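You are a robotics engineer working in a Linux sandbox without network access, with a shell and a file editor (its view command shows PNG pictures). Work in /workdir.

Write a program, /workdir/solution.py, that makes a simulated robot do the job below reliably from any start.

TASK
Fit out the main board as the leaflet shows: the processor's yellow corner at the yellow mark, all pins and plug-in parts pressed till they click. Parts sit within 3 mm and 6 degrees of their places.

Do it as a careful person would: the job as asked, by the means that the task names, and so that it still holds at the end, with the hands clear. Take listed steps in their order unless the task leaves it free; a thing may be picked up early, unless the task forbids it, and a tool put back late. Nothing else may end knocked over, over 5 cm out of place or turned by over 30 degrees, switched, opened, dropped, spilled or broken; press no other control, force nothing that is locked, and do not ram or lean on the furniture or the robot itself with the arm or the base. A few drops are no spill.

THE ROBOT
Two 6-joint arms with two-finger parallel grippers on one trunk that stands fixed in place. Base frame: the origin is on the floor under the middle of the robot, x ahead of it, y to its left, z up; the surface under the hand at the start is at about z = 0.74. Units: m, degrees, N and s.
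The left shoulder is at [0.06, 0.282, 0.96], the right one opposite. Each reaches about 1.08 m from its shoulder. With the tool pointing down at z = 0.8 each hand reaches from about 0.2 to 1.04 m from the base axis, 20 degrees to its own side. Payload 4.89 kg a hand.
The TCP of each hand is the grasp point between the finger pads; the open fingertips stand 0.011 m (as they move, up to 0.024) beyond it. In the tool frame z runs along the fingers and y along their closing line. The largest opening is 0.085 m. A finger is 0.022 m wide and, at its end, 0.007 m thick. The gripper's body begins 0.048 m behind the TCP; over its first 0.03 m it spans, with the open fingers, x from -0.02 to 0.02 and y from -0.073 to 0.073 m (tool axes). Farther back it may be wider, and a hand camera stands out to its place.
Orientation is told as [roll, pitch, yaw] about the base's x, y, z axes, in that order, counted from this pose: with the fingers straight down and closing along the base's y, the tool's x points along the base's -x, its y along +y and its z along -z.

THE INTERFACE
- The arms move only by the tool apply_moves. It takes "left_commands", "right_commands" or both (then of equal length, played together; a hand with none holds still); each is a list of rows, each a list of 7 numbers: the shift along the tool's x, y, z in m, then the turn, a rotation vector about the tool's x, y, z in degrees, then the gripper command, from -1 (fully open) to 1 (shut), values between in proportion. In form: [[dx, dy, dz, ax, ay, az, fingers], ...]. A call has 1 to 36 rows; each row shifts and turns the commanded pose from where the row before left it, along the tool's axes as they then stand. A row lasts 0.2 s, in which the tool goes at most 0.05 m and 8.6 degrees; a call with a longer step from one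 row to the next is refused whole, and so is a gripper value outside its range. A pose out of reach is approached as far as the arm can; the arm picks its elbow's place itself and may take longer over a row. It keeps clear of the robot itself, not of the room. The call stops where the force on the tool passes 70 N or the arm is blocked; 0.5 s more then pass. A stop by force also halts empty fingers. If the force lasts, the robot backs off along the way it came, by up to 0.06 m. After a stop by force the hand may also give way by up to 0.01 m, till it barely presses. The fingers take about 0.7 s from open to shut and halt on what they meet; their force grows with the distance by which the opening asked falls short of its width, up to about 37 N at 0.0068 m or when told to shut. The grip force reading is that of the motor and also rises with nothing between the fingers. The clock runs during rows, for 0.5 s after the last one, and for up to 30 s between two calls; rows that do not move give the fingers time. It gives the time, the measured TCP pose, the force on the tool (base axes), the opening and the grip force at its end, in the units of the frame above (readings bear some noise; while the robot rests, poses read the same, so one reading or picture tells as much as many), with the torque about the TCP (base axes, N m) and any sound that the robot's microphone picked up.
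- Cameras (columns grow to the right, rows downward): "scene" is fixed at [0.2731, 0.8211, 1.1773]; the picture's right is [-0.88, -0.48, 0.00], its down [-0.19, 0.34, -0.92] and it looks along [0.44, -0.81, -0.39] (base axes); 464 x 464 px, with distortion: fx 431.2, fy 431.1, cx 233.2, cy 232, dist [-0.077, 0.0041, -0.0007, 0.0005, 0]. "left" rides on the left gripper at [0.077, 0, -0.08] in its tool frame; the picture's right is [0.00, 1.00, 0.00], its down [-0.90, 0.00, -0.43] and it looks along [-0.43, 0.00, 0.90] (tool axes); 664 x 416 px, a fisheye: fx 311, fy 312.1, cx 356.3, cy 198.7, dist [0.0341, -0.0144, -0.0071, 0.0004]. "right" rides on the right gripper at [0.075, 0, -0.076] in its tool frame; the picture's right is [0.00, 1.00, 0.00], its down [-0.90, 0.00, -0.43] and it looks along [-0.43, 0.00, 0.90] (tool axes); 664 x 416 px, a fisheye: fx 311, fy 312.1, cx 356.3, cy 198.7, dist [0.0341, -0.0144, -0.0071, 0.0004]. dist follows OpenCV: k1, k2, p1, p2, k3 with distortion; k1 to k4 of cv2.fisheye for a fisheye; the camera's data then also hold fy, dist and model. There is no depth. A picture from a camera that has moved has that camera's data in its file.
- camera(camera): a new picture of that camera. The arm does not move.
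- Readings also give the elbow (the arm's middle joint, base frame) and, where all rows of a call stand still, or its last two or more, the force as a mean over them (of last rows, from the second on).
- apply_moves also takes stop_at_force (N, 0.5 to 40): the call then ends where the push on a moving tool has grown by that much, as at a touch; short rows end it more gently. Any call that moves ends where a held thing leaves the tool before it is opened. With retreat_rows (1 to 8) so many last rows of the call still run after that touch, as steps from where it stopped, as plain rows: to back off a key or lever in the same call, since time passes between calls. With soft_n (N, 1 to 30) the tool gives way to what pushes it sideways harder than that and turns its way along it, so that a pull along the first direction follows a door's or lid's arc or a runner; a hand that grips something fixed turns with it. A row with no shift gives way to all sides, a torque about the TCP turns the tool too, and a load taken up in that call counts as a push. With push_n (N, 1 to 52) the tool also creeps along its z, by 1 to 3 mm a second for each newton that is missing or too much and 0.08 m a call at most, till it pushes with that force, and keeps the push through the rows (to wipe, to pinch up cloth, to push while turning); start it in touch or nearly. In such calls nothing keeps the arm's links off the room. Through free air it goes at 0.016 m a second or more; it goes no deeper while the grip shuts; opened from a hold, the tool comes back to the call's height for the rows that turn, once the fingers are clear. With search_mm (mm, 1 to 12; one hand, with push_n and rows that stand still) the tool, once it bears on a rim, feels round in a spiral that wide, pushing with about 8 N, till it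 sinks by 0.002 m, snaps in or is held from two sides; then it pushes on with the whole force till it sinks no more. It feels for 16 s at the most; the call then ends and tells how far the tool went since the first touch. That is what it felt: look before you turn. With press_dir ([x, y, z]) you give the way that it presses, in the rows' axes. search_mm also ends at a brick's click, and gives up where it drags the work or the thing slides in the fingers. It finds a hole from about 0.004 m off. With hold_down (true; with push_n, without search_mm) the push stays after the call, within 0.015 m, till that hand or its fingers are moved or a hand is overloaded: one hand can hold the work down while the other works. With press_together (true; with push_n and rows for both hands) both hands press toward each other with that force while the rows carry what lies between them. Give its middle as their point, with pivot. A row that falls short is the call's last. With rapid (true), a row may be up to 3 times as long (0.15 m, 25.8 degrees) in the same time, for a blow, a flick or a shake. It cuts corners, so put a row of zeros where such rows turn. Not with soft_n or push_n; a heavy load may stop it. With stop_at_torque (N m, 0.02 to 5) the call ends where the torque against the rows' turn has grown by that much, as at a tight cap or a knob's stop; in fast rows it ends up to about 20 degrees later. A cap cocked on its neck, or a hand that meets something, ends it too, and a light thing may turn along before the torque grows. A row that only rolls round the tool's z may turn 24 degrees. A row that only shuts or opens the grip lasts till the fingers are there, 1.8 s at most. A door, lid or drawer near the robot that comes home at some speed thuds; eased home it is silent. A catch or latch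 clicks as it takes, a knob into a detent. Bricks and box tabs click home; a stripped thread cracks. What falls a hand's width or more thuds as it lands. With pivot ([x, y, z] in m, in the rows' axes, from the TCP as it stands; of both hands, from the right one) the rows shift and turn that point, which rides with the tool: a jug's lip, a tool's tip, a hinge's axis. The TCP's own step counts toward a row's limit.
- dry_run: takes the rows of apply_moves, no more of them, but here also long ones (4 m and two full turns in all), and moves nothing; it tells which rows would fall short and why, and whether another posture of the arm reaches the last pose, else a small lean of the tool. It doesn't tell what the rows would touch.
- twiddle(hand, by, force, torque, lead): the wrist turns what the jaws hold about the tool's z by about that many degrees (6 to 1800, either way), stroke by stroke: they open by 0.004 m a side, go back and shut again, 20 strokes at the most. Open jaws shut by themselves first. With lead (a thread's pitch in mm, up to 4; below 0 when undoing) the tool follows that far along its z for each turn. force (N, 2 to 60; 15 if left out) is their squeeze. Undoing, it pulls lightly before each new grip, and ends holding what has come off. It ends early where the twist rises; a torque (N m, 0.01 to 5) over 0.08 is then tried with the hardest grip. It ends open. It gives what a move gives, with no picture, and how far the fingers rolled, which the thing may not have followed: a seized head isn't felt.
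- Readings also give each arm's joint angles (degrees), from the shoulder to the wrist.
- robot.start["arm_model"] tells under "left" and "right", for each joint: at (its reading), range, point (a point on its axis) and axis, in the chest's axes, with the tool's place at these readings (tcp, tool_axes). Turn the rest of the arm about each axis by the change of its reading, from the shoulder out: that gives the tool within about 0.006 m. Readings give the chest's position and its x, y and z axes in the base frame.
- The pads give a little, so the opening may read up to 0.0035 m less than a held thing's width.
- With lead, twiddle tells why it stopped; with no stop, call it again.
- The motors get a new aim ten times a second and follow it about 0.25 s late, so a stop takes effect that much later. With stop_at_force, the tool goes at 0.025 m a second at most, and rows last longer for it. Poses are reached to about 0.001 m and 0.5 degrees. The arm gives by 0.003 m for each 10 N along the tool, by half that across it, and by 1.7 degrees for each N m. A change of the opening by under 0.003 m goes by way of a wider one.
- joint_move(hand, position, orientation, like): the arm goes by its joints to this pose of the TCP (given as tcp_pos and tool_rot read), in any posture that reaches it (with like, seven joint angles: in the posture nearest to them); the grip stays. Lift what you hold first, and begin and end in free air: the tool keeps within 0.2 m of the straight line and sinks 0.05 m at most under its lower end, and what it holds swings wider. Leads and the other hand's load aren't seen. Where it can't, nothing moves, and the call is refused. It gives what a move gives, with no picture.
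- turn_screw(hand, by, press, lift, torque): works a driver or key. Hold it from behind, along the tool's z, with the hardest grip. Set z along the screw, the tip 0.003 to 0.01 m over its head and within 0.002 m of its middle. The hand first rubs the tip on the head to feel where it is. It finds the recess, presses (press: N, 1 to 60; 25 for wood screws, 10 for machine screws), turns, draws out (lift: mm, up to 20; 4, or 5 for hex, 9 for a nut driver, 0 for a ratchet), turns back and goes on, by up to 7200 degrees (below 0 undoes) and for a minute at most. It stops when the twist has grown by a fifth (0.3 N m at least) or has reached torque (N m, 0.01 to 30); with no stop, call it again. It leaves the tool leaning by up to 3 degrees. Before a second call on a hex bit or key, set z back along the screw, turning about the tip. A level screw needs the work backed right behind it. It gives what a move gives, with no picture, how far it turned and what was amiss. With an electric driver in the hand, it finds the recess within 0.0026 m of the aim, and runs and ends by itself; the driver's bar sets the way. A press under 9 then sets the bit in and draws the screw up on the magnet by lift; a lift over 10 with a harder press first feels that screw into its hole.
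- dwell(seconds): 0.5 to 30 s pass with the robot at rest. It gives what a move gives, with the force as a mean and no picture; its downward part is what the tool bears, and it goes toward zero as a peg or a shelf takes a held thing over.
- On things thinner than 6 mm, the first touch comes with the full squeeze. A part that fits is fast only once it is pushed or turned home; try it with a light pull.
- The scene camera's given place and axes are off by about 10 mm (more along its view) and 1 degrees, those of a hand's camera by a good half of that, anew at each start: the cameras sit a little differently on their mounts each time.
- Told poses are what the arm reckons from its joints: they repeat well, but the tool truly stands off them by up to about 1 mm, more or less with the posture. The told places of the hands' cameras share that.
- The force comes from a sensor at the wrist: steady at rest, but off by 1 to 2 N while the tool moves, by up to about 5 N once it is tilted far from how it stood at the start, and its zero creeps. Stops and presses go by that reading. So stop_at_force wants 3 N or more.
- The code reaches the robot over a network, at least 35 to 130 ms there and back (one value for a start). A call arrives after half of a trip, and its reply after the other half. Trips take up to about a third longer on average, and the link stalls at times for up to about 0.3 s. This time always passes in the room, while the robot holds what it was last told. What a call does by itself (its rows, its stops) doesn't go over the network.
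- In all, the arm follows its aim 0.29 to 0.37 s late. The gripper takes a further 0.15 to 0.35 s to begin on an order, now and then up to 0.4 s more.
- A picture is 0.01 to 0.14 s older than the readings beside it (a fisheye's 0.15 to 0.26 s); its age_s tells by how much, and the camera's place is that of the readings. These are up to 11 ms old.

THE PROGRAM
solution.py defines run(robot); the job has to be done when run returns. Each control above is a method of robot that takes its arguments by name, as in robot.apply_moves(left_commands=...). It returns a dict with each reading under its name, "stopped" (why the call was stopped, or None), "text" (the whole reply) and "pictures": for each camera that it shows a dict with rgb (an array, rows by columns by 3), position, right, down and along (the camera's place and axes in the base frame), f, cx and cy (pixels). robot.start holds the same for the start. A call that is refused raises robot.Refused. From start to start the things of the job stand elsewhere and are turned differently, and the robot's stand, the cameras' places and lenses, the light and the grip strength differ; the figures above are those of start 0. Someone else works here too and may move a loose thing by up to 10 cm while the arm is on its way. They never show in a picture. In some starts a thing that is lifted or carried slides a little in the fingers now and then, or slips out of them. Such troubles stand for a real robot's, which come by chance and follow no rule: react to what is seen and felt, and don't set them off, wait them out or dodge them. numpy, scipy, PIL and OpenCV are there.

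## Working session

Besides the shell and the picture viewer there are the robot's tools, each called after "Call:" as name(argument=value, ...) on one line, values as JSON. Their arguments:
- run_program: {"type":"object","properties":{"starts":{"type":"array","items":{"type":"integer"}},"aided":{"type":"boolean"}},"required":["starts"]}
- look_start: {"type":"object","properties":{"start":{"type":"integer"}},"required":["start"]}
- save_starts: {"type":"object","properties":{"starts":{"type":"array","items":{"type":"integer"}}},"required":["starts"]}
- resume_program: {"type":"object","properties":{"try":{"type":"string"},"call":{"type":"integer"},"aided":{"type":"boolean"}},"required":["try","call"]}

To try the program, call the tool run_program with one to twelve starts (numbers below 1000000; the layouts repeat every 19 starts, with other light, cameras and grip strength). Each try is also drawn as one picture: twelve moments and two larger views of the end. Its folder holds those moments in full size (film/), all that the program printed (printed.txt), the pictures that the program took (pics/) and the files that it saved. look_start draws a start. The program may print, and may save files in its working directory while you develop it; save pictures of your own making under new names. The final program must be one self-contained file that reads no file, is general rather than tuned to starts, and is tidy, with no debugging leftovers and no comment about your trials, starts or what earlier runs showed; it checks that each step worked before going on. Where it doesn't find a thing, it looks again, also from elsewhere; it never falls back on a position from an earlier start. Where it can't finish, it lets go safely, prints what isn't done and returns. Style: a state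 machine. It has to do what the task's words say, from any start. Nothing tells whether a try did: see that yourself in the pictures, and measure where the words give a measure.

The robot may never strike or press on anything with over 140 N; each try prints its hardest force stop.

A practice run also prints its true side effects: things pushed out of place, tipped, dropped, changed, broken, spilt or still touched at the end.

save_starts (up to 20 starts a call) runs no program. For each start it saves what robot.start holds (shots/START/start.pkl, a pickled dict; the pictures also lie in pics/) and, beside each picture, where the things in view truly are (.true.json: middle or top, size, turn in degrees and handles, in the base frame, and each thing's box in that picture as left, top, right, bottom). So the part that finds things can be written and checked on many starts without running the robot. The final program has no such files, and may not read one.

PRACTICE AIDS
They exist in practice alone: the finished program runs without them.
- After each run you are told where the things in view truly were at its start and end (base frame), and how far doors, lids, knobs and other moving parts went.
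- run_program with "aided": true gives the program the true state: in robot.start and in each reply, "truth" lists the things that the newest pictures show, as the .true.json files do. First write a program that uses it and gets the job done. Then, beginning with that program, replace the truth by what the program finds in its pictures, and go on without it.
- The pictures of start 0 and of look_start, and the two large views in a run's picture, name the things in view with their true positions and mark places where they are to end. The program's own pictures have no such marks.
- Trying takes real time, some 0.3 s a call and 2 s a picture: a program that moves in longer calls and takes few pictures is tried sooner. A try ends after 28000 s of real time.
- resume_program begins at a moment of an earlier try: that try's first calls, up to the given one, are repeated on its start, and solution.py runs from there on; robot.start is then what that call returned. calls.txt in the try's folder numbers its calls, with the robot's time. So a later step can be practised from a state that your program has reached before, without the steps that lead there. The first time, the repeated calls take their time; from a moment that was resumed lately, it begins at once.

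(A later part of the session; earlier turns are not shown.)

```bash
cd /workdir; cat src/f_plans.py
```

```text
# ---------------------------------------------------------------- ways through the air

def arm_room(hand, tools, relief):
    """How far the arm stays above the things on the bench."""
    centres, radii = hand.arm(tools)
    centres = np.nan_to_num(centres)
    return np.min(centres[..., 2] - 0.8 * radii - relief.height(centres, 30), -1)


def strain(leeway):
    """The cost of a pose near the end of an arm's reach."""
    return np.where(leeway > 3, 3 * np.clip(1 - leeway / 20, 0, 1), np.inf)


def swept(hand, poses):
    """The way through some poses on which each joint turns evenly, in steps of one row."""
    way, joints = [poses[0]], hand.joints(np.array(poses))
    for first, last in zip(joints, joints[1:]):
        fine = hand.posture(np.linspace(first, last, 121))[0]
        rows = np.maximum(distance_between(fine[1:], fine[:-1]) / ROW_SHIFT, angle_between(fine[1:], fine[:-1]) / ROW_TURN)
        rows = np.r_[0, np.cumsum(rows)]
        shares = np.interp(np.linspace(0, rows[-1], int(rows[-1] * 1.05) + 2), rows, np.linspace(0, 1, 121))
        way += list(hand.posture(first + shares[1:, None] * (last - first))[0])
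    return way


def route(hand, goal, relief, other):
    """A way to goal that rises straight up, keeps clear of all, and comes straight down; or None."""
    points, obstacle = hand.outline(), other.balls(other.pose)
    ends = np.array([hand.pose, goal])
    least_gap = min(0.02, gap_between(hand.balls(ends), obstacle).min() - 3 * MM)
    lowest = carried(ends, points)[..., 2].min(1) - TABLE_Z
    needed = np.maximum(0.012 - relief.headroom(ends, points, 8), 0)
    near_by = pose((0.42, 0.15 * hand.side, 1.0)) @ DOWN
    levels = [0, 0.04] * int(np.linalg.norm((ends[0] - ends[1])[:2, 3]) < 0.03) + [0.06, 0.08, 0.11, 0.15, 0.2, 0.28]
    for detour, level in itertools.product(([], [near_by], [hand.home]), levels):
        tops = []
        for end, height in zip(ends, np.maximum(needed, level - lowest)):
            rising = lifted(end, np.linspace(0, height, 12))
            tops.append(rising[np.cumprod(hand.leeway(rising[1:]) > 0).sum()])
        if np.isnan(hand.joints(np.array(tops))).any():
            return None
        over = np.array(swept(hand, [tops[0], *detour, tops[1]]))
        way = np.array(divided([ends[0], tops[0]], 0.03)[1:] + list(over[1:]) + divided([tops[1], ends[1]], 0.025)[1:])
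        between = np.concatenate([over, [blend(A, B, 0.5) for A, B in zip(over, over[1:])]])
        if relief.headroom(between, points, 7).min() > 0.006 and arm_room(hand, over, relief).min() > 0.005 \
                and hand.leeway(over).min() > -20 and gap_between(hand.balls(way), obstacle).min() > least_gap:
            moving = (distance_between(way[1:], way[:-1]) > 1e-5) | (angle_between(way[1:], way[:-1]) > 0.01)
            return list(way[np.r_[distance_between(way[0], hand.pose) > 1e-5, moving]]) or [goal]
    return None


def viewpoints(hand, target, distance, elevation, relief, obstacle, near, unlike=(), subject=None, scene=()):
    """Tool poses from which a hand's camera sees a point, the best first.

    They are near to the tool pose near, and look from other sides than the eyes in unlike do.
    subject holds points and normals that should not be hidden by the scene.
    """
    count = 6000
    azimuth = RANDOM.uniform(0, 2 * np.pi, count)
    rise = np.clip(elevation + RANDOM.normal(size=count) * 14, 18, 90)
    reach, offset = RANDOM.uniform(0.95, 1.35, count), RANDOM.normal(size=(count, 2)).clip(-2, 2)
    outward = np.column_stack([np.cos(azimuth), np.sin(azimuth), np.tan(np.radians(rise - 1e-3))])
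    outward = unit(outward)
    rays = hand.lens.rays(hand.lens.centre + (0, -45) + offset * (60, 28))
    tools = frame(target + outward * (distance * reach)[:, None], -outward, RANDOM.normal(size=(count, 3))) \
        @ inverse(hand.lens.mount @ frame(np.zeros(3), rays, Y))
    turning = np.nan_to_num(np.abs(hand.joints(tools) - hand.joints(near)))
    cost = strain(hand.leeway(tools)) + ((rise - elevation) / 16) ** 2 + 4 * reach + 0.25 * dot(offset, offset) \
        + turning.max(1) / 70 + turning.sum(1) / 300
    for eye in unlike:
        cost += 6 * dot(outward, unit(eye - target)) ** 4
    order = np.argsort(cost)[:min(900, np.isfinite(cost).sum())]
    order = order[gap_between(hand.balls(tools[order]), obstacle) > 0.025]
    order = order[(relief.headroom(tools[order], hand.outline(), 8) > 0.02) & (arm_room(hand, tools[order], relief) > 0.02)]
    order = order[:40]
    for index in order if subject else []:
        cost[index] += 8 * hidden_share((tools[index] @ hand.lens.mount)[:3, 3], *subject, scene)
    return tools[order[np.argsort(cost[order])]]


def hidden_share(eye, points, normals, scene):
    facing = np.maximum(dot(unit(eye - points), normals), 0) + 1e-6
    hidden = trace(scene, eye, unit(points - eye))[0] < np.linalg.norm(points - eye, axis=1) - MM
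    return np.average(hidden, weights=facing)


# ---------------------------------------------------------------- ways to hold a part

GRIP = np.dtype([("tool", float, (4, 4)), ("width", float), ("depth", float), ("risk", float), ("lever", float),
                 ("gap", float), ("shortfall", float), ("cost", float)])
TIP_DEPTHS = np.array([3, 4.5, 6, 8, 10.5, 13, 16, 19.5, 23, 27, 32]) * MM
# From tight to roomy: the gap between an open finger and the part, the margin round it in cells, and the cost.
ROOMS = [(1.6 * MM, 0, 8.0), (2.5 * MM, 1, 4.0), (4 * MM, 2, 1.5), (6.5 * MM, 3, 0.0)]
STEEPEST = 58
HAND_OVER_COST = 6.0


def pinches(shape, axes, faces):
    """The grips with the fingers along these axes; faces holds (x, z, least y, greatest y) across the shape."""
    x, y, z = apply(inverse(axes), shape.cloud).T
    step = max(3 * MM, shape.radius / 11)
    for offset in np.arange(np.ceil((x.min() - 6 * MM) / step), (x.max() + 6 * MM) / step) * step:
        strip = np.abs(x - offset) < 12.2 * MM
        top = z[np.abs(x - offset) < 21 * MM].min()
        tips = z[strip].min() + TIP_DEPTHS
        tips = tips[(tips < top + 34 * MM) & (tips < z[strip].max() + 4 * MM)]
        between = z[strip] < tips[:, None] + 1.2 * MM
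        lows, highs = np.where(between, y[strip], 1).min(1), np.where(between, y[strip], -1).max(1)
        under = faces[np.abs(faces[:, 0] - offset) < 9.8 * MM]
        for tip, low, high in zip(tips, lows, highs):
            touch = under[(under[:, 1] < tip - 1.2 * MM) & (under[:, 2] < low + 0.35 * MM) & (under[:, 3] > high - 0.35 * MM), :2]
            if len(touch) > 3 and 1.2 * MM < high - low < WIDEST - 6 * MM:
                centre, spread = touch.mean(0), np.sqrt(touch.var(0).sum())
                if spread > 0.8 * MM and tip - centre[1] < 18 * MM:
                    risk = (8 * MM + 0.25 * np.linalg.norm(centre)) / spread + 5 * MM / (tip - touch[:, 1].min()) \
                        + abs(centre[0] - offset) / 0.008 + max(0, tip - centre[1] - 9 * MM) / 0.004
                    middle = apply(axes, (centre[0], (low + high) / 2, centre[1]))
                    tool = axes @ pose((offset, (low + high) / 2, tip - finger_reach(high - low)))
                    yield tool, high - low, tip - top, risk, np.hypot(*middle[:2]), 0, 0, 0


def rolled(grips, side):
    """The grips with the hand leaning over, so that one finger reaches deeper than the other."""
    tips = pose(np.outer(side * grips["width"] / 2, Y) + np.outer(finger_reach(grips["width"]), Z))
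    grips = grips.copy()
    grips["tool"] = grips["tool"] @ tips @ turn(X, -10 * side) @ inverse(tips)
    grips["risk"] += 3
    return grips


@functools.lru_cache(maxsize=2)
def grips_of(kind):
    """All the ways in which the fingers can hold a part; tool is the tool's pose in the part's frame."""
    shape, rows, far = kind.shape, [], 100.0
    span = np.arange(-shape.radius, shape.radius, max(0.7 * MM, shape.radius / 45))
    grid = np.stack(np.meshgrid(span, [0.0], span), -1).reshape(-1, 3)
    for closing in kind.closings:
        base = frame(shape.middle, Z if abs(closing[2]) < 0.5 else X, closing)
        low, high = [side * (far - shape.cast(apply(base, side * far * Y), unit(grid - side * far * Y) @ base[:3, :3].T)[0])
                     for side in (-1, 1)]
        hit = np.isfinite(low) & np.isfinite(high)
        for R in turn(Y, np.arange(0, 360, 15)):
            rows += pinches(shape, base @ R, np.column_stack([(grid[hit] @ R[:3, :3])[:, ::2], low[hit], high[hit]]))
    grips = np.array(rows, GRIP)
    by_edges = grips[(grips["width"] > 0.04) & (np.abs(grips["tool"][:, 0, 2]) > 0.9) & kind.card]
    grips = np.concatenate([grips, rolled(by_edges, 1), rolled(by_edges, -1)])
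    turned = grips.copy()
    turned["tool"] = grips["tool"] @ turn(Z, 180)
    return np.concatenate([grips, turned])


def with_twins(kind, grips):
    """The grips once for each twin of the part."""
    twins = np.tile(grips, (len(kind.twins), 1))
    twins["tool"] = kind.twins[:, None] @ grips["tool"]
    return twins


def hand_room(tools, opening, relief, margin, sparse=1):
    """How far a gripper stays above the things on the bench."""
    fingers, body = [points[::sparse] for points in hand_points(round(opening / MM))]
    return np.minimum(relief.headroom(tools, fingers, margin), relief.headroom(tools, body, margin + 2) - 4 * MM)


def rated(hand, grips, T, relief, allowance=0.0):
    """The grips with their cost and gap for a part at T, and by how much, up to allowance, the hand has to stay higher."""
    grips = grips.copy()
    flat = grips.reshape(-1)
    tools = T @ flat["tool"]
    tilt, slope = np.degrees(np.arccos(np.clip(-tools[:, 2, 2], -1, 1))), np.abs(tools[:, 2, 1])
    cost = (tilt / 28) ** 2 + 20 * slope ** 2 + np.maximum(-hand.side * tools[:, 1, 3], 0) / 0.1
    alive = np.nonzero((tilt < STEEPEST) & (slope < 0.45))[0]
    clear = backed(tools[alive], flat["depth"][alive] + 0.012)
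    cost[alive] += strain(np.minimum(hand.leeway(tools[alive]), hand.leeway(lifted(clear, 0.03))))
    alive = alive[np.isfinite(cost[alive]) & (arm_room(hand, tools[alive], relief) > 0.01)]
    flat["cost"] = np.inf
    for gap, margin, price in ROOMS:
        room = np.full(len(flat), -np.inf)
        for width in np.unique(np.round(flat["width"][alive], 3)):
            group = alive[np.round(flat["width"][alive], 3) == width]
            room[group] = np.inf if width + 2 * gap < WIDEST + MM else -np.inf
            for spread, share, sparse in ((1, 0, 12), (1, 0, 1), (0, 0, 3), (1, 0.6, 3), (1, 1.3, 3)):
                group = group[room[group] > 0.5 * MM - allowance]
                poses, opening = backed(tools[group], flat["depth"][group] * share), min(width + 2 * gap * spread, WIDEST)
                room[group] = np.minimum(room[group], hand_room(poses, opening, relief, margin, sparse))
        alive = alive[room[alive] > 0.5 * MM - allowance]
        shortfall = np.maximum(0.5 * MM - room[alive], 0)
        total = cost[alive] + price + 2.5 * np.clip(1 - room[alive] / (3 * MM), 0, 1) + (shortfall > 0) * 2 + shortfall / (2 * MM)
        better = total < flat["cost"][alive]
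        for field, values in (("cost", total), ("shortfall", shortfall), ("gap", 0 * total + gap)):
            flat[field][alive[better]] = values[better]
    return grips


def pickings(hand, kind, T, relief):
    """The grips by which a hand can take a part that lies at T; one row for each twin."""
    grips = rated(hand, with_twins(kind, grips_of(kind)), T, relief, 1.5 * MM)
    grips["cost"] += grips["risk"]
    return grips


def seatings(hand, kind, grips, seat, relief):
    """For each grip, the twin of it by which a hand can best bring a part to its seat."""
    twins = rated(hand, with_twins(kind, grips), seat, relief, kind.allowance)
    tools = seat @ twins["tool"]
    twins["cost"] += twins["risk"] / 2 + twins["lever"] / (5 * MM) + 1.5 * np.maximum(-tools[..., 2, 0], 0)
    if not kind.push:
        twins["cost"] += np.linalg.norm(twins["tool"][..., :2, 3], axis=-1) / MM + 100 * (1 + tools[..., 2, 2])
    return twins[twins["cost"].argmin(0), np.arange(len(grips))]


def pressing(kind):
    """The ways to set the closed fingertips on top of a part; they stay off a button."""
    size = np.ptp(kind.shape.corners, axis=0)
    along, opening = X if size[0] >= size[1] else Y, kind.button + 3 * MM if kind.button else 0.0
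    x, y, z = apply(inverse(frame(np.zeros(3), Z, along)), kind.shape.cloud).T
    top = z[(np.abs(x) < 8 * MM) & (np.abs(np.abs(y) - opening / 2 - 3 * MM) < 3.2 * MM)].max()
    return np.array([(frame((top + finger_reach(opening)) * Z, -Z, side * along), opening, 0.01, 0, 0, 0, 0, 0)
                     for side in (-1, 1)], GRIP)


def putting_down(hand, kind, grip, rested, relief):
    """The pose in which a held part can be put down on a free spot, best as it had rested before, and the rated grip."""
    spots = np.mgrid[0.42:0.85:0.01, -0.3:0.3:0.01, TABLE_Z:1].reshape(3, -1).T
    cost = np.linalg.norm(spots[:, :2] - (0.52, 0.1 * hand.side), axis=1)
    for beyond in (0.01, 0.03, 0.06):
        cost += relief.height(spots, int((kind.shape.radius + beyond) / relief.CELL)) > TABLE_Z + MM
    rests = np.concatenate([rested[None]] + [(group[:, None] @ kind.twins).reshape(-1, 4, 4) for group in kind.rests])
    poses = YAWS[::4, None] @ rests
    poses[..., :3, 3] = spots[cost.argmin()] - poses[..., :3, :3] @ kind.shape.middle
    poses[..., 2, 3] += TABLE_Z - carried(poses, kind.shape.tips)[..., 2].min(-1)
    grips = np.full(poses.shape[:2], grip)
    grips["tool"] = poses @ grip["tool"]
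    grips = rated(hand, grips, np.eye(4), relief, 0.012)
    cost = grips["cost"] + angle_between(grips["tool"], hand.pose) / 60 + 4 * (np.arange(len(rests)) > 0) + 4 * kind.odd(poses)
    if not np.isfinite(cost.min()):
        raise Setback(f"the {kind.name} cannot be put down as it is held")
    best = np.unravel_index(cost.argmin(), cost.shape)
    return poses[best], grips[best]


def varied(grips, count):
    """The cheapest grips, leaving out those much like a cheaper one."""
    grips = grips[np.isfinite(grips["cost"])]
    grips, chosen = grips[np.argsort(grips["cost"])], []
    while len(grips) and len(chosen) < count:
        chosen.append(grips[0])
        best = grips["tool"][0]
        grips = grips[(distance_between(grips["tool"], best) > 4 * MM) | (angle_between(grips["tool"], best) > 20)]
    return np.array(chosen, GRIP)


def hands_apart(tool, opening, others, other_opening, sparse=1):
    """For each of the other tool poses: how far that gripper stays from this one."""
    points = carried(inverse(tool) @ others, np.vstack(hand_points(round(other_opening / MM)))[::sparse])
    near = hand_shape(round(opening, 3)).clearance(points.reshape(-1, 3), 0.008)
    return near.reshape(points.shape[:-1]).min(-1)


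def hand_over_room(given, taken):
    """How far the grippers stay apart while one comes and shuts, and the other opens and leaves."""
    rooms = []
    for still, moving in ((given, taken), (taken, given)):
        way = backed(moving["tool"], np.array([0, 0.01, 0.02, 0.035, 0.055, 0.08]))
        rooms += [hands_apart(still["tool"], still["width"], way, min(moving["width"] + 2 * PASSING_GAP, WIDEST)).min(),
                  hands_apart(still["tool"], still["width"], way[:1], moving["width"]).min()]
    return min(rooms)


PASSING_GAP, LEAST_PASSING_ROOM = 5 * MM, 2.5 * MM
MEETING_POSES = np.array([pose(place) @ turn(Z, yaw) @ turn(Y, pitch) @ turn(X, roll) @ DOWN
                          for place in itertools.product((0.42, 0.54), (-0.08, 0.08), (0.86, 0.94))
                          for yaw in range(-40, 41, 20) for pitch in range(-60, 41, 20) for roll in range(-30, 31, 15)])


def meeting(giver, taker, given, taken, relief):
    """Where a part should be while it changes hands, or None."""
    first, second = given["tool"], taken["tool"]
    middle = frame((first[:3, 3] + second[:3, 3]) / 2, first[:3, 2] + second[:3, 2] + 0.05 * first[:3, 0],
                   (second[:3, 2] - first[:3, 2]) * giver.side)
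    poses = MEETING_POSES @ inverse(middle)
    cost = 8 * poses[:, 2, 3] + angle_between(MEETING_POSES, DOWN) / 60
    for hand, tool in ((giver, first), (taker, second)):
        cost += strain(np.minimum(hand.leeway(poses @ tool), hand.leeway(backed(poses @ tool, 0.1))))
    for T in poses[np.argsort(cost)[:min(60, np.isfinite(cost).sum())]]:
        rooms = [min(arm_room(hand, T @ tool, relief), hand_room((T @ tool)[None], WIDEST, relief, 8)[0] - 0.03)
                 for hand, tool in ((giver, first), (taker, second))]
        if min(rooms) > 0.02 and gap_between(giver.arm(T @ first), taker.arm(T @ second)) > 0.025:
            return T
    return None


class Plan:
    """How a part is taken and, if it has to change hands, where and by which grip."""

    def __init__(self, hand, grip, cost, taken=None, meeting_pose=None):
        self.hand, self.grip, self.cost, self.taken, self.meeting = hand, grip, cost, taken, meeting_pose


def hand_over_plan(giver, taker, kind, picks, seats, relief):
    """The cheapest way to pass a part from one of the picking grips to one of the seating grips, or None."""
    takes = varied(with_twins(kind, seats)[::max(1, len(kind.twins) // 4)].ravel(), 160)
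    pairs = []
    for given in varied(picks.ravel(), 40):
        if len(pairs) > 30 and given["cost"] + takes["cost"][0] > sorted(pair[0] for pair in pairs)[10]:
            break
        room = np.full(len(takes), -1.0)
        for width in np.unique(np.round(takes["width"], 3)):
            group = (np.round(takes["width"], 3) == width) & (takes["tool"][:, :3, 2] @ given["tool"][:3, 2] < 0.6)
            room[group] = hands_apart(given["tool"], given["width"], takes["tool"][group], width + 2 * PASSING_GAP, 6)
        cost = np.where(room > LEAST_PASSING_ROOM, given["cost"] + takes["cost"] + (8 * MM - room) / (1.5 * MM), np.inf)
        pairs += [(cost[k], given, takes[k]) for k in np.argsort(cost)[:5] if np.isfinite(cost[k])]
    best = None
    for least, given, taken in sorted(pairs, key=lambda pair: pair[0])[:60]:
        if best and least + HAND_OVER_COST > best.cost:
            break
        room = hand_over_room(given, taken)
        cost = given["cost"] + taken["cost"] + (8 * MM - room) / (1.5 * MM) + HAND_OVER_COST
        if room > LEAST_PASSING_ROOM and (best is None or cost < best.cost):
            T = meeting(giver, taker, given, taken, relief)
            best = best if T is None else Plan(giver, given, cost, taken, T)
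    return best


def best_plan(hands, kind, picks, seats, relief):
    """The cheapest plan, or None; picks and seats hold the rated grips of each hand."""
    plans = []
    for hand, pick in picks.items():
        cost = pick["cost"] + seats[hand]["cost"]
        index = np.unravel_index(cost.argmin(), cost.shape)
        if np.isfinite(cost[index]):
            plans.append(Plan(hand, pick[index], cost[index]))
    for giver, taker in itertools.permutations(hands):
        least = picks[giver]["cost"].min() + seats[taker]["cost"].min() + HAND_OVER_COST if giver in picks else np.inf
        if least < min([plan.cost for plan in plans], default=np.inf):
            plans += filter(None, [hand_over_plan(giver, taker, kind, picks[giver], seats[taker], relief)])
    return min(plans, key=lambda plan: plan.cost, default=None)
```

```bash
cd /workdir; cat src/g_bench.py
```

```text
# ---------------------------------------------------------------- the bench as it is known

class Thing:
    """Something with a pose; it may ride on a base, which is another thing or a hand."""

    def __init__(self, shape, T, kind=None):
        self.shape, self.kind = shape, kind
        self.put(T)

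    def put(self, T, base=None):
        self.base, self.local = base, inverse(base.pose) @ T if base else T

    @property
    def pose(self):
        return self.base.pose @ self.local if self.base else self.local

    @property
    def middle(self):
        return apply(self.pose, self.shape.middle)


def levelled(T, height, about):
    """T set level at a height, so that the point about stays where it is as seen from above."""
    level = pose(height * Z) @ turn(Z, heading(T[:3, 0]))
    level[:2, 3] = (about - apply(level @ inverse(T), about))[:2]
    return level


def misplacement(kind, T, seat):
    """How far a part at T is beside its seat and above it at the worst corner of its foot, and its tilt in degrees."""
    off = inverse(seat) @ T
    foot = kind.shape.corners[kind.shape.corners[:, 2] < MM]
    moves = apply(off, foot) - foot
    return np.hypot(moves[:, 0], moves[:, 1]).max(), moves[:, 2].max(), np.degrees(np.arccos(min(off[2, 2], 1)))


class Bench:
    """What is known to stand on the bench, and how pictures bring it up to date."""

    def __init__(self, mat):
        self.room = Thing(ROOM, mat)
        self.leaflets = [Thing(LEAFLET, mat @ shift(115, y)) for y in (-80, 80)]
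        self.board, self.trays, self.parts = None, [None, None], []
        self.fitted = {}

    def scene(self, *without):
        things = [self.room, *self.leaflets, self.board, *self.trays, *self.parts]
        return [(thing.shape, thing.pose) for thing in things
                if thing and thing not in without and not isinstance(thing.base, Hand)]

    def relief(self, *without):
        return Relief(self.scene(*without))

    def seat(self, step):
        return self.board.pose @ shift(*step[1])

    def loose(self, kind):
        return [part for part in self.parts
                if part.kind is kind and part not in self.fitted.values() and not isinstance(part.base, Hand)]

    def holders(self, kind):
        """Each (tray, pose) in which a part of this kind is kept."""
        return [(tray, tray.pose @ shift(*place) @ turn(Z, yaw)) for tray, holders in zip(self.trays, HOLDERS) if tray
                for name, place, yaw in holders if name == kind.name]

    def set_loose(self, part, T):
        """Notes where a loose part is; one that stands in its holder rides on the tray."""
        trays = [tray for tray, holder in self.holders(part.kind) if distance_between(T, holder) < 3 * MM and T[2, 2] > 0.99]
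        part.put(T, *trays[:1])

    def add(self, kind, T):
        self.parts.append(Thing(kind.shape, T, kind))
        self.set_loose(self.parts[-1], T)
        return self.parts[-1]

    def find_room(self, views):
        self.room.put(Fit(MATS, self.room.pose, views, (20, 20, 0.1, 0.05, 0.05, 2), reaches=(25, 10, 4, 2)).pose)
        self.leaflets = [Thing(LEAFLET, find_leaflet(sorted(views, key=lambda view: -view.eye[0])[:4], self.room.pose))]

    def find_carrier(self, known, shape, marks, evidence, scene):
        """Finds the board or a tray and counts it among the known things; gives None if it was never seen."""
        load = [part for part in self.parts if known and part.base is known]
        kind = stocked(shape, [(part.shape, part.local) for part in load] if known else marks)
        for _ in range(3):
            found = search(kind, evidence, scene, self.room.pose[:2, 3], (0.3, 0.4), [known.pose] if known else [])
            if found and found.merit > FAINT:
                known = known or Thing(shape, found.pose)
                known.put(levelled(found.pose, TABLE_Z - shape.corners[:, 2].min(), found.pose[:3, 3]))
                break
        for thing in [known, *load] if known else []:
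            scene.append((thing.shape, thing.pose))
            for one in evidence if thing is known or thing in self.fitted.values() else []:
                one.explain(scene[-1:])
        return known

    def find_board(self, views):
        """Gives the evidence of the views with the board accounted for."""
        scene = [(thing.shape, thing.pose) for thing in (self.room, *self.leaflets)]
        evidence = [Evidence(view, scene) for view in views]
        self.board = self.find_carrier(self.board, BOARD, [], evidence, scene)
        if self.board is None:
            raise Setback("the board is not to be seen")
        return evidence

    def take_stock(self, views, wanted):
        """Finds the board, the trays and the wanted loose parts, each named as often as it is wanted."""
        evidence = self.find_board(views)
        before = {kind: self.loose(kind) for kind in PARTS.values()}
        for index in (1, 0):
            scene = self.scene(self.trays[index], *itertools.chain(*before.values()))
            self.trays[index] = self.find_carrier(self.trays[index], TRAYS[index], TRAY_MARKS[index], evidence, scene)
        self.parts = [part for part in self.parts if part not in before[part.kind]]
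        for kind in PARTS.values():
            expected = [part.pose for part in before[kind]] + [T for _, T in self.holders(kind)]
            for _ in range(wanted.count(kind.name)):
                free = [T for T in expected if all(distance_between(T, part.pose) > 5 * MM for part in self.loose(kind))]
                found = search(kind, evidence, self.scene(), self.room.pose[:2, 3] - (0.08, 0), (0.34, 0.52), free)
                if found and found.merit > FAINT:
                    self.add(kind, found.pose)
                    for one in evidence:
                        one.explain([(kind.shape, found.pose)])

    def refit_carriers(self, views, near):
        """Follows the small shifts of the board and the trays near a point."""
        for thing in filter(None, (self.board, *self.trays)):
            if thing.shape.clearance(apply(inverse(thing.pose), near[None]), 0.1)[0] < 0.07:
                fit = Fit(thing.shape, thing.pose, views, (3, 3, 0.5, 0.1, 0.1, 1.5), self.scene(thing), (10, 5, 2), near)
                if fit.score > FAINT:
                    thing.put(levelled(fit.pose, thing.pose[2, 3], near))

    def sight(self, part, views):
        """Measures a loose part in close views; tells whether it is there."""
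        self.refit_carriers(views, part.middle)
        kind, scene = part.kind, self.scene(part)
        evidence = [Evidence(view, scene) for view in views]
        if part.base:
            holder = min((T for _, T in self.holders(kind)), key=lambda T: distance_between(T, part.pose))
            kept = [Sighting(kind, T, evidence, scene, (0.6, 0.6, 0.4, 1.5, 1.5, 1.5))
                    for T in (holder, *(holder @ slip for slip in kind.slips))]
            best = max(kept, key=lambda s: s.merit + 0.04 * (s is kept[0]))
            if best.merit > FAINT and distance_between(best.pose, holder) < 2 * MM:
                part.put(best.pose, part.base)
                return True
        best = best_sighting(kind, [part.pose], evidence, scene)
        if best.merit < FAIR + 0.05:
            best = max(filter(None, (best, search(kind, evidence, scene, part.middle[:2], (0.03, 0.03)))),
                       key=lambda s: s.merit)
        if best.merit > FAINT:
            self.set_loose(part, best.pose)
        return best.merit > FAINT

    def seek(self, kind, views, centre):
        """Looks for a part that is not known yet round a point; gives it or None."""
        self.refit_carriers(views, centre)
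        scene = self.scene()
        found = search(kind, [Evidence(view, scene) for view in views], scene, centre[:2], (0.13, 0.13))
        return self.add(kind, found.pose) if found and found.merit > FAIR - 0.05 else None

    def anchor(self, views, about):
        """Moves the board to where the first view shows it, and gives the views corrected so that they agree with it."""
        anchored = []
        for view in views:
            fit = Fit(BOARD, self.board.pose, [view], (3, 3, 1.5, 0.4, 0.4, 0.8), self.scene(self.board), (12, 6, 3, 2), about)
            if fit.score > FAINT:
                if not anchored:
                    self.board.put(levelled(fit.pose, BOARD_Z, about))
                anchored.append(copy.copy(view))
                anchored[-1].tool = self.board.pose @ inverse(fit.pose) @ view.tool
        if not anchored:
            raise Displaced("the board is not where it was")
        return anchored

    def measure_load(self, hand, views):
        """Measures how a part sits in the fingers; tells whether it could be made out."""
        part, scene = hand.load, self.scene()
        pads = hand.pose @ pose((finger_reach(hand.opening) - 6 * MM) * Z)

        def fitted(guess, shape=part.shape, reaches=(7, 4, 2)):
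            return Fit(shape, guess, views, (3, 1, 3, 2.5, 6, 3), scene, reaches, pads[:3, 3], pads[:3, :3])

        best = plain = fitted(part.pose)
        guesses = [plain.pose @ slip for slip in part.kind.slips]
        if plain.score < SURE - 0.05:
            slides = [*turn(Y, [-28, -12, 12, 28]), shift(x=-5), shift(x=5), shift(z=-5), shift(z=5), shift(z=10)]
            guesses += [pads @ slide @ inverse(pads) @ part.pose for slide in slides]
        for guess in guesses:
            best = max(best, fitted(guess), key=lambda fit: fit.score + 0.04 * (fit is plain))
        if best.score > 0.2:
            part.put(best.pose, hand)
        return best.score > 0.2

    def measure_fitted(self, part, seat, views):
        """The best fit of a part on or a little above its seat."""
        heights = np.arange(0, part.kind.inside + MM, 2.5 * MM)
        fits = [Fit(part.shape, lifted(seat, height), views, (1, 1, 1.5, 2.5, 2.5, 2), self.scene(part), (5, 3, 2), seat[:3, 3])
                for height in heights]
        return max(fits, key=lambda fit: fit.score + 0.02 * (fit is fits[0]))


# ---------------------------------------------------------------- moving about the bench

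def aimed(hand, eye, pitch, yaw=0.0):
    """The tool pose that brings a hand's camera to eye."""
    tool = turn(Z, yaw) @ turn(Y, pitch) @ DOWN
    return pose(eye - apply(tool, hand.lens.mount[:3, 3])) @ tool


class Pilot:
    """Brings the hands where they are needed without touching anything."""

    def __init__(self, rig, bench):
        self.rig, self.bench = rig, bench

    def reach(self, hand, goal, beside=False):
        """Goes to a pose if there is a way; the other hand makes room unless it has to stay beside."""
        other, relief = self.rig.other(hand), self.bench.relief()
        self.rig.withdraw(hand)
        crowded = not beside and gap_between(hand.balls(goal), other.balls(other.pose)) < 0.04
        way = None if crowded else route(hand, goal, relief, other)
        if way is None and not beside and self.reach(other, other.home, beside=True):
            way = route(hand, goal, relief, other)
        if way is not None:
            self.rig.move(hand, way, rest=2)
        return way is not None

    def travel(self, hand, goal, beside=False):
        if not self.reach(hand, goal, beside):
            raise Setback(f"the {hand.name} hand has no free way")

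    def spread(self, hand, opening):
        """Sets the fingers of an empty hand, high enough above all things."""
        opening = min(opening, WIDEST)
        if abs(opening - hand.asked) > 0.4 * MM:
            self.rig.withdraw(hand)
            relief = self.bench.relief()
            room = min(hand_room(hand.pose[None], between, relief, 3)[0] for between in np.linspace(hand.opening, opening, 3))
            if room < 3 * MM:
                self.rig.move(hand, [lifted(hand.pose, 6 * MM - room)])
            self.rig.open_to(hand, opening)

    def picture_from(self, hand, tools, beside=False):
        """A picture from the first of these poses that can be reached, or None."""
        relief = self.bench.relief()
        free = (tool for tool in tools if hand.leeway(tool) > 3 and arm_room(hand, tool, relief) > 0.015
                and hand_room(tool[None], hand.opening, relief, 6)[0] > 0.01)
        for tool in itertools.islice(free, 6):
            if self.reach(hand, tool, beside):
                return self.rig.picture(hand)
        return None

    def look(self, hand, target, distance, elevation, unlike=(), part=None, beside=False):
        """A picture of a point, from another side than the views in unlike, with the part in plain sight."""
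        other, scene, subject = self.rig.other(hand), self.bench.scene(part), None
        self.rig.withdraw(hand)
        if beside:
            scene.append((hand_shape(other.opening), other.pose))
        if part:
            points, normals = apply(part.pose, part.kind.skin[0][:600]), part.kind.skin[1][:600] @ part.pose[:3, :3].T
            nearest = np.argsort(np.linalg.norm(points - target, axis=1))[:240:2]
            subject = points[nearest], normals[nearest]
        obstacle = other.balls(other.pose if beside else other.home)
        for farther in (1, 1.3):
            tools = viewpoints(hand, target, distance * farther, elevation, self.bench.relief(), obstacle, hand.pose,
                               [view.eye for view in unlike], subject, scene)
            view = self.picture_from(hand, tools, beside)
            if view:
                return view
        raise Setback(f"the {hand.name} camera has no free view")

    def survey(self, jitter):
        """Pictures of the whole work area from above."""
        views, rows = [], (-0.31, -0.18, -0.05, 0.09)
        for hand in self.rig.hands:
            if not hand.load:
                self.spread(hand, WIDEST)
            for x, y in [(x, 0.09) for x in rows] + [(x, 0.28) for x in rows[::-1]]:
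                eye = apply(self.bench.room.pose, (x, y * hand.side, 0.27)) + RANDOM.uniform(-jitter, jitter, 3) * (1, 1, 0)
                inward = X if x < -0.1 else -X
                views.append(self.picture_from(hand, [aimed(hand, eye + inward * k * 0.02, pitch)
                                                      for k in range(6) for pitch in (15, 0)]))
        return [view for view in views if view]

    def board_views(self, hand):
        """Close pictures of the board with the hand turned and opened in different ways."""
        views = []
        for yaw, opening in ((70, WIDEST), (-20, 0.05), (-110, 0.02)):
            self.spread(hand, opening)
            yaws = [hand.side * yaw * share for share in (1, 0.8, 0.6, 0.3)]
            middle = self.bench.board.pose[:3, 3] + 0.18 * Z
            views.append(self.picture_from(hand, [aimed(hand, middle - apply(turn(Z, a), 0.05 * X), 5, a) for a in yaws]))
        return [view for view in views if view]
```

```bash
cd /workdir; cat src/h_job.py
```

```text
# ---------------------------------------------------------------- the job

State = enum.Enum("State", "CALIBRATE SURVEY CHOOSE SEARCH LOOK APPROACH PICK CARRY HAND_OVER SET_DOWN ALIGN SEAT "
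                           "RELEASE VERIFY PRESS REVIEW RECOVER GIVE_UP FINISH DONE")
MOST_SETBACKS, MOST_STATES = 14, 150
SET_DOWN_COST = 22.0
HOVER = 0.012


class Task:
    """One step of the leaflet, and how far it has got."""

    def __init__(self, step):
        self.step, self.kind = step, PARTS[step[0]]
        self.part = self.hand = self.plan = self.grip = self.rested = self.seats = self.last_seen = None
        self.views, self.spoilt = [], []
        self.states = self.setbacks = self.rounds = self.presses = self.releases = 0


class Job:
    """The state machine: each state is the method of the same name, which gives the next state."""

    def __init__(self, robot):
        self.rig = Rig(robot)
        self.bench = self.pilot = self.setback = None
        self.task = Task(STEPS[0])
        self.calibrated, self.surveys, self.reviews = False, 0, 0

    def run(self):
        state = State.CALIBRATE
        while state is not State.DONE:
            self.task.states += 1
            try:
                if self.task.states == MOST_STATES:
                    state = State.GIVE_UP
                state = getattr(self, state.name.lower())()
            except Setback as setback:
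                self.setback, state = setback, State.RECOVER

    @property
    def undone(self):
        return [step for step in STEPS if not self.bench or step not in self.bench.fitted]

    @property
    def target(self):
        return self.bench.seat(self.task.step)

    # -------------------------------------------------------------- finding things

    def calibrate(self):
        """Finds the work area and the board, and learns how the cameras sit on the hands."""
        rig, overview = self.rig, []
        for hand in rig.hands:
            rig.move(hand, [aimed(hand, np.array([0.45, 0.27 * hand.side, 1.17]), 5)], rest=2)
            overview.append(rig.picture(hand))
        self.bench = Bench(find_mat(overview))
        self.pilot = Pilot(rig, self.bench)
        views = self.pilot.survey(0.03 * bool(self.task.setbacks))
        own = {hand: [view for view in views if view.lens is hand.lens] for hand in rig.hands}
        for hand in rig.hands:
            if len(own[hand]) < 4:
                raise Setback("the work area is out of reach")
            rough_mount(hand.lens, own[hand])
        self.bench.find_room(views)
        self.bench.find_board(views)
        for hand in rig.hands:
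            board = fine_mount(hand.lens, own[hand] + self.pilot.board_views(hand), self.bench.board.pose)
            self.bench.board.put(levelled(board, BOARD_Z, board[:3, 3]))
        self.bench.find_room(views)
        self.bench.take_stock(views, [name for name, _ in self.undone])
        self.calibrated = True
        return State.CHOOSE

    def survey(self):
        """Looks over the whole work area again."""
        task, wanted = self.task, [name for name, _ in self.undone]
        holding = any(hand.load for hand in self.rig.hands)
        if holding:
            wanted.remove(task.kind.name)
        self.bench.take_stock(self.pilot.survey(0.05), wanted)
        task.seats = None
        if not holding and not self.bench.loose(task.kind):
            task.setbacks += 3
            raise Setback(f"the {task.kind.name} is not to be seen")
        return State.CARRY if holding else State.CHOOSE

    def choose(self):
        """Takes up the next step of the leaflet with the part that is easiest to get."""
        if not self.undone:
            return State.REVIEW
        if self.task.step != self.undone[0]:
            self.task = Task(self.undone[0])
        task, parts = self.task, self.bench.loose(self.task.kind)
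        if not parts:
            return State.SURVEY
        if len(parts) > 1:
            parts.sort(key=lambda part: min(grips["cost"].min() for grips in self.picks(part, self.rig.hands).values()))
        task.part = parts[0]
        return State.LOOK

    def search(self):
        """Looks from several sides round the place where the part was last seen."""
        task, views = self.task, []
        if task.part in self.bench.parts:
            self.bench.parts.remove(task.part)
        centre = np.r_[task.last_seen[:2], TABLE_Z + 0.015]
        for distance, elevation in ((0.24, 85), (0.2, 60), (0.2, 55), (0.17, 70)):
            views.append(self.pilot.look(self.nearest_hand(centre), centre, distance, elevation, views[-2:]))
            task.part = self.bench.seek(task.kind, views, centre) if len(views) % 2 == 0 else None
            if task.part:
                return State.LOOK
        return State.SURVEY

    def nearest_hand(self, point):
        return self.rig.hands[int(point[1] < 0.03)]

    # -------------------------------------------------------------- taking a part

    def picks(self, part, hands):
        """The rated grips of each hand; those that have failed, or that need a wide turn, cost more."""
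        relief = self.bench.relief(part)
        picks = {hand: pickings(hand, part.kind, part.pose, relief) for hand in hands}
        for hand, grips in picks.items():
            tools = part.pose @ grips["tool"]
            grips["cost"] += angle_between(tools, hand.pose) / 120
            for failed in self.task.spoilt:
                grips["cost"] += 5 * ((distance_between(tools, failed) < 6 * MM) & (angle_between(tools, failed) < 25))
        return picks

    def seats(self):
        task = self.task
        if task.seats is None:
            relief = self.bench.relief(task.part)
            task.seats = {hand: seatings(hand, task.kind, grips_of(task.kind), self.target, relief) for hand in self.rig.hands}
        return task.seats

    def make_plan(self, hands):
        """The best way to take the part; if no grip leads on to its seat, it is taken to be put down elsewhere."""
        task = self.task
        picks = self.picks(task.part, hands)
        plans = [best_plan(self.rig.hands, task.kind, picks, self.seats(), self.bench.relief(task.part))]
        for hand, grips in picks.items():
            grip = grips.ravel()[grips["cost"].argmin()]
            plans.append(Plan(hand, grip, grip["cost"] + SET_DOWN_COST))
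        plan = min(filter(None, plans), key=lambda plan: plan.cost)
        return plan if np.isfinite(plan.cost) else None

    def look(self):
        """Takes a close look at the part from the side, with the hand that is to take it."""
        task, part = self.task, self.task.part
        task.plan, task.rounds, task.last_seen = self.make_plan(self.rig.hands), 0, part.middle
        hand, distance = task.plan.hand if task.plan else self.nearest_hand(part.middle), 0.125 + part.shape.radius / 2
        if task.plan:
            unlike = [View(None, hand.lens, backed(part.pose @ task.plan.grip["tool"], 0.04), 0)]
        else:
            unlike = [self.pilot.look(hand, part.middle, distance, 70, part=part)]
        task.views = unlike * (not task.plan) + [self.pilot.look(hand, part.middle, distance, 42, unlike, part)]
        if task.plan:
            return State.APPROACH
        if not self.bench.sight(part, task.views):
            return State.SEARCH
        task.plan = self.make_plan(self.rig.hands)
        if task.plan is None:
            raise Setback(f"there is no room to take the {task.kind.name}")
        return State.APPROACH if task.plan.hand is hand else State.LOOK

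    def approach(self):
        """Goes in front of the part, measures it from there, and plans the grip anew."""
        task, part, hand, grip = self.task, self.task.part, self.task.plan.hand, self.task.plan.grip
        self.pilot.spread(hand, grip["width"] + 2 * grip["gap"])
        goal = part.pose @ grip["tool"]
        self.pilot.travel(hand, backed(goal, grip["depth"] + 0.025))
        task.views = task.views[:1] + task.views[1:][-1:] + [self.rig.picture(hand)]
        if not self.bench.sight(part, task.views):
            return State.SEARCH
        task.plan, task.rounds = self.make_plan([hand]), task.rounds + 1
        if task.plan is None:
            raise Setback(f"there is no room to take the {task.kind.name}")
        new = part.pose @ task.plan.grip["tool"]
        settled_on = distance_between(new, goal) < 0.012 and angle_between(new, goal) < 17
        return State.PICK if settled_on or task.rounds > 2 else State.APPROACH

    def pick(self):
        task, rig, part, hand, grip = self.task, self.rig, self.task.part, self.task.plan.hand, self.task.plan.grip
        tool, opening = part.pose @ grip["tool"], grip["width"] + 2 * grip["gap"]
        goal, before = lifted(tool, grip["shortfall"]), backed(tool, grip["depth"] + 0.02)
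        self.pilot.spread(hand, opening)
        if distance_between(hand.pose, before) > 0.025 or angle_between(hand.pose, before) > 20:
            self.pilot.travel(hand, before)
        rig.ease(hand, before)
        task.spoilt.append(tool)
        hand.exit = before
        if rig.feel(hand, [goal], 5) > min(2.5 * MM + grip["depth"] / 10, 4 * MM):
            raise Setback(f"the fingers met something on their way to the {task.kind.name}")
        self.grasp(hand, grip, tool)
        task.spoilt.pop()
        task.rested = tool @ inverse(grip["tool"])
        hand.exit = lifted(hand.pose, 0.016)
        rig.play(hand, [hand.exit], step=0.004)
        hand.exit = None
        return State.CARRY

    def grasp(self, hand, grip, tool):
        """Shuts the fingers on the part, for which the hand should stand at tool, and checks their opening."""
        task, opening = self.task, hand.asked
        self.rig.open_to(hand, 0)
        if not max(grip["width"] - 3.5 * MM, EMPTY) < hand.opening < grip["width"] + 2.2 * MM:
            self.rig.open_to(hand, opening)
            raise Setback(f"the fingers did not close on the {task.kind.name} as planned")
        for one in self.rig.hands:
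            one.load = task.part if one is hand else None
        miss = (inverse(hand.pose) @ tool)[:3, 3] * (1, 0, 1)
        task.part.put(hand.pose @ pose(miss) @ inverse(grip["tool"]), hand)
        task.hand, task.grip, task.rounds = hand, grip.copy(), 0

    # -------------------------------------------------------------- bringing it to its seat

    def carry(self):
        """Decides from the grip as it is whether the part goes to its seat, to the other hand, or down again."""
        task, hand, relief = self.task, self.task.hand, self.bench.relief()
        task.grip["tool"], task.grip["cost"] = inverse(task.part.local), 0
        direct, other = seatings(hand, task.kind, np.array([task.grip]), self.target, relief)[0], self.rig.other(hand)
        if direct["cost"] > self.seats()[other]["cost"].min() + HAND_OVER_COST:
            task.plan = hand_over_plan(hand, other, task.kind, np.array([task.grip]), self.seats()[other], relief)
            if task.plan and task.plan.cost < direct["cost"]:
                return State.HAND_OVER
        if direct["cost"] > SET_DOWN_COST + 8:
            return State.SET_DOWN
        task.grip, task.part.local = direct, inverse(direct["tool"])
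        return State.ALIGN

    def hand_over(self):
        task, rig, part, giver, taken = self.task, self.rig, self.task.part, self.task.hand, self.task.plan.taken
        taker, expected = rig.other(giver), task.plan.meeting @ taken["tool"]
        self.pilot.spread(taker, taken["width"] + 2 * PASSING_GAP)
        self.pilot.travel(giver, task.plan.meeting @ inverse(part.local))
        self.pilot.travel(taker, backed(expected, 0.1), beside=True)
        taker.exit = taker.pose
        rig.move(taker, [backed(expected, taken["depth"] + 0.03)], rest=2, step=0.02)
        across, own = rig.picture(taker), rig.picture(giver)
        fingers = Fit(hand_shape(giver.opening), giver.pose, [across], (1.2, 1.2, 1.2, 0.2, 0.2, 0.2), centre=part.middle)
        offset = fingers.pose @ inverse(giver.pose) if fingers.score > FAINT else np.eye(4)
        across.tool = inverse(offset) @ across.tool
        seen = self.bench.measure_load(giver, [own, across])
        task.grip["tool"], tool = inverse(part.local), offset @ part.pose @ taken["tool"]
        if not seen or distance_between(tool, expected) > 0.012 or angle_between(tool, expected) > 15 \
                or hand_over_room(task.grip, taken) < 1.2 * MM:
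            raise Setback(f"the {task.kind.name} has moved in the fingers")
        rig.move(taker, [backed(tool, taken["depth"] + 0.012)], step=0.01)
        taker.exit = backed(tool, 0.09)
        if rig.feel(taker, [tool], 4) > 3 * MM:
            raise Setback("the hands met")
        gap = task.grip["width"] + 2 * PASSING_GAP
        self.grasp(taker, taken, tool)
        taker.exit, giver.exit = None, backed(giver.pose, 0.09)
        rig.open_to(giver, gap)
        rig.withdraw(giver)
        return State.CARRY

    def set_down(self):
        """Puts the part down on a free spot, so that it can be taken another way."""
        task, hand = self.task, self.task.hand
        task.grip["tool"] = inverse(task.part.local)
        T, grip = putting_down(hand, task.kind, task.grip, task.rested, self.bench.relief())
        self.pilot.travel(hand, lifted(grip["tool"], 0.025))
        self.rig.feel(hand, [lifted(grip["tool"], -0.004)], 3.5, step=0.003)
        self.let_go(hand, grip["gap"])
        self.bench.set_loose(task.part, T)
        return State.LOOK

    def let_go(self, hand, gap):
        part, hand.load = hand.load, None
        part.put(part.pose)
        hand.exit = backed(hand.pose, self.task.grip["depth"] + 0.022)
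        self.rig.open_to(hand, hand.opening + 2 * gap)
        self.rig.withdraw(hand)

    def both_views(self, hand, point, afresh):
        """Views of a point on the board by the hand that works there and, from the side, by the other hand."""
        own, other = self.rig.picture(hand), self.rig.other(hand)
        if afresh or not other.lens.shows(View(None, other.lens, other.pose, 0).pixels(point), 60):
            side = self.pilot.look(other, point, 0.15, 33, [own], self.task.part, beside=True)
        else:
            side = self.rig.picture(other)
        return self.bench.anchor([own, side], point)

    def align(self):
        """Holds the part over its seat and measures how it stands to the board."""
        task, hand, part = self.task, self.task.hand, self.task.part

        def hover():
            return lifted(self.target, task.kind.entry + HOVER) @ inverse(part.local)

        if not task.rounds or distance_between(hand.pose, hover()) > 0.012 or angle_between(hand.pose, hover()) > 8:
            self.pilot.travel(hand, lifted(hover(), 0.006))
        self.rig.ease(hand, hover())
        views = self.both_views(hand, lifted(self.target, task.kind.entry + HOVER / 2)[:3, 3], afresh=task.rounds % 2 == 0)
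        task.rounds += 1
        if not self.bench.measure_load(hand, views):
            raise Setback(f"the {task.kind.name} is not to be made out in the fingers")
        beside, _, tilt = misplacement(task.kind, part.pose, self.target)
        if distance_between(hand.pose, hover()) > 0.006 or tilt > 5:
            return State.CARRY
        return State.SEAT if beside < 2.5 * MM and tilt < 2.5 or task.rounds > 2 else State.ALIGN

    def seat(self):
        """Lowers the part into its seat by feel and pushes till it clicks."""
        task, rig, hand, kind = self.task, self.rig, self.task.hand, self.task.kind
        tool = self.target @ inverse(task.part.local)

        def outside():
            return not rig.clicked and task.part.pose[2, 3] - self.target[2, 3] > kind.inside

        rig.ease(hand, lifted(tool, kind.entry + 4 * MM))
        rig.clicked, hand.exit = False, lifted(tool, kind.entry + HOVER)
        rig.feel(hand, [lifted(tool, -MM)], 4, step=1.5 * MM)
        if not kind.push:
            rig.push(hand, -Z, 4, 3, soft_n=1)
        elif not rig.clicked:
            rig.push(hand, -Z, 13, 7, soft_n=2)
            if outside():
                rig.push(hand, -Z, 13, 3, search_mm=3)
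        if outside():
            raise Setback(f"the {kind.name} did not go in")
        if kind.push and not rig.clicked:
            rig.push(hand, -Z, 22, 6, soft_n=4)
        return State.RELEASE

    def release(self):
        self.let_go(self.task.hand, self.task.grip["gap"])
        self.task.presses, self.task.releases = 0, self.task.releases + 1
        return State.VERIFY

    def verify(self):
        """Measures how the part sits: it is done, needs pressing, or has to be taken again."""
        task, kind, part = self.task, self.task.kind, self.task.part
        views = self.both_views(task.hand, lifted(self.target, kind.entry)[:3, 3], afresh=False)
        fit = self.bench.measure_fitted(part, self.target, views)
        beside, height, tilt = misplacement(kind, fit.pose, self.target)
        if kind.push:
            done = self.rig.clicked and (height < 2.5 * MM or task.presses > 0) or task.presses > 1 and height < MM
        else:
            done = beside < (0.7 + 0.3 * task.releases + 0.7 * (kind.name == "processor")) * MM and height < 1.6 * MM
        if fit.score > (0.12 if self.rig.clicked else 0.22) and done:
            part.put(self.target if kind.push else fit.pose, self.bench.board)
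            self.bench.fitted[task.step] = part
            return State.CHOOSE
        task.last_seen = part.middle
        if fit.score < 0.22:
            return State.SEARCH
        part.put(fit.pose)
        return State.PRESS if kind.push and beside < 3 * MM and tilt < 9 and task.presses < 3 else State.LOOK

    def press(self):
        """Presses the part home with the fingertips."""
        task, rig, relief = self.task, self.rig, self.bench.relief(self.task.part)
        task.presses += 1
        upright = lifted(self.target, task.part.pose[2, 3] - self.target[2, 3])
        options = [(hand, grip) for hand in rig.hands for grip in seatings(hand, task.kind, pressing(task.kind), upright, relief)]
        hand, grip = min(options, key=lambda option: option[1]["cost"] + 3 * (option[0] is not task.hand)
                         + angle_between(upright @ option[1]["tool"], option[0].pose) / 60)
        if not np.isfinite(grip["cost"]):
            raise Setback(f"there is no room to press the {task.kind.name}")
        task.hand, tool = hand, upright @ grip["tool"]
        self.pilot.spread(hand, grip["width"])
        self.pilot.travel(hand, lifted(tool, 0.012))
        hand.exit = lifted(tool, 0.03)
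        rig.feel(hand, [lifted(tool, -0.008)], 4, step=0.003)
        rig.push(hand, -Z, task.kind.push + 7 * task.presses, 8)
        rig.withdraw(hand)
        return State.VERIFY

    # -------------------------------------------------------------- ending, well or not

    def review(self):
        """Looks over the board from four sides; a part that is no longer home is taken up again."""
        middle, views = self.bench.board.pose[:3, 3] + 0.015 * Z, []
        self.task, self.reviews = Task((STEPS[-1][0], None)), self.reviews + 1
        if self.reviews > 3:
            return State.FINISH
        for hand in self.rig.hands:
            for _ in range(2):
                views.append(self.pilot.look(hand, middle, 0.21, 50, views))
        views = self.bench.anchor(views, middle)
        for step, part in self.bench.fitted.items():
            fit = self.bench.measure_fitted(part, self.bench.seat(step), views)
            beside, height, _ = misplacement(part.kind, fit.pose, self.bench.seat(step))
            if part.kind.push and fit.seen > 25 and (fit.score < 0.12 or max(beside, height) > 2.5 * MM):
                del self.bench.fitted[step]
                self.task, self.rig.clicked = Task(step), False
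                self.task.part, self.task.hand, self.task.last_seen = part, self.nearest_hand(part.middle), part.middle
                part.put(fit.pose)
                return State.PRESS if fit.score > 0.22 else State.SEARCH
        return State.FINISH

    def recover(self):
        """Draws the hands back after a setback and finds the state from which to try again."""
        task, setback = self.task, self.setback
        task.setbacks += 1
        print(f"{task.kind.name}: {setback}")
        if task.setbacks > MOST_SETBACKS + 6:
            return self.report()
        for hand in self.rig.hands:
            if hand.load and hand.opening < EMPTY:
                task.last_seen = hand.load.middle
                self.bench.parts.remove(hand.load)
                hand.load = None
        for hand in sorted(self.rig.hands, key=lambda hand: bool(hand.load)):
            self.rig.withdraw(hand)
        if task.setbacks > MOST_SETBACKS:
            return State.GIVE_UP
        if not self.calibrated:
            return State.CALIBRATE
        if not self.undone:
            return State.FINISH
        if isinstance(setback, Displaced):
            return State.SURVEY
        if any(hand.load for hand in self.rig.hands):
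            return State.SET_DOWN if task.setbacks % 4 == 0 else State.CARRY
        if isinstance(setback, Slipped):
            return State.SEARCH
        return State.SURVEY if task.setbacks % 4 == 3 else State.CHOOSE

    def give_up(self):
        self.task.setbacks = max(self.task.setbacks, MOST_SETBACKS)
        if any(hand.load for hand in self.rig.hands):
            self.set_down()
        return State.FINISH

    def finish(self):
        for hand in self.rig.hands if self.pilot else []:
            self.pilot.travel(hand, hand.home)
        return self.report()

    def report(self):
        print("Not done: " + ", ".join(name for name, _ in self.undone) if self.undone else "The board is fitted out.")
        return State.DONE


def run(robot):
    Job(robot).run()
```

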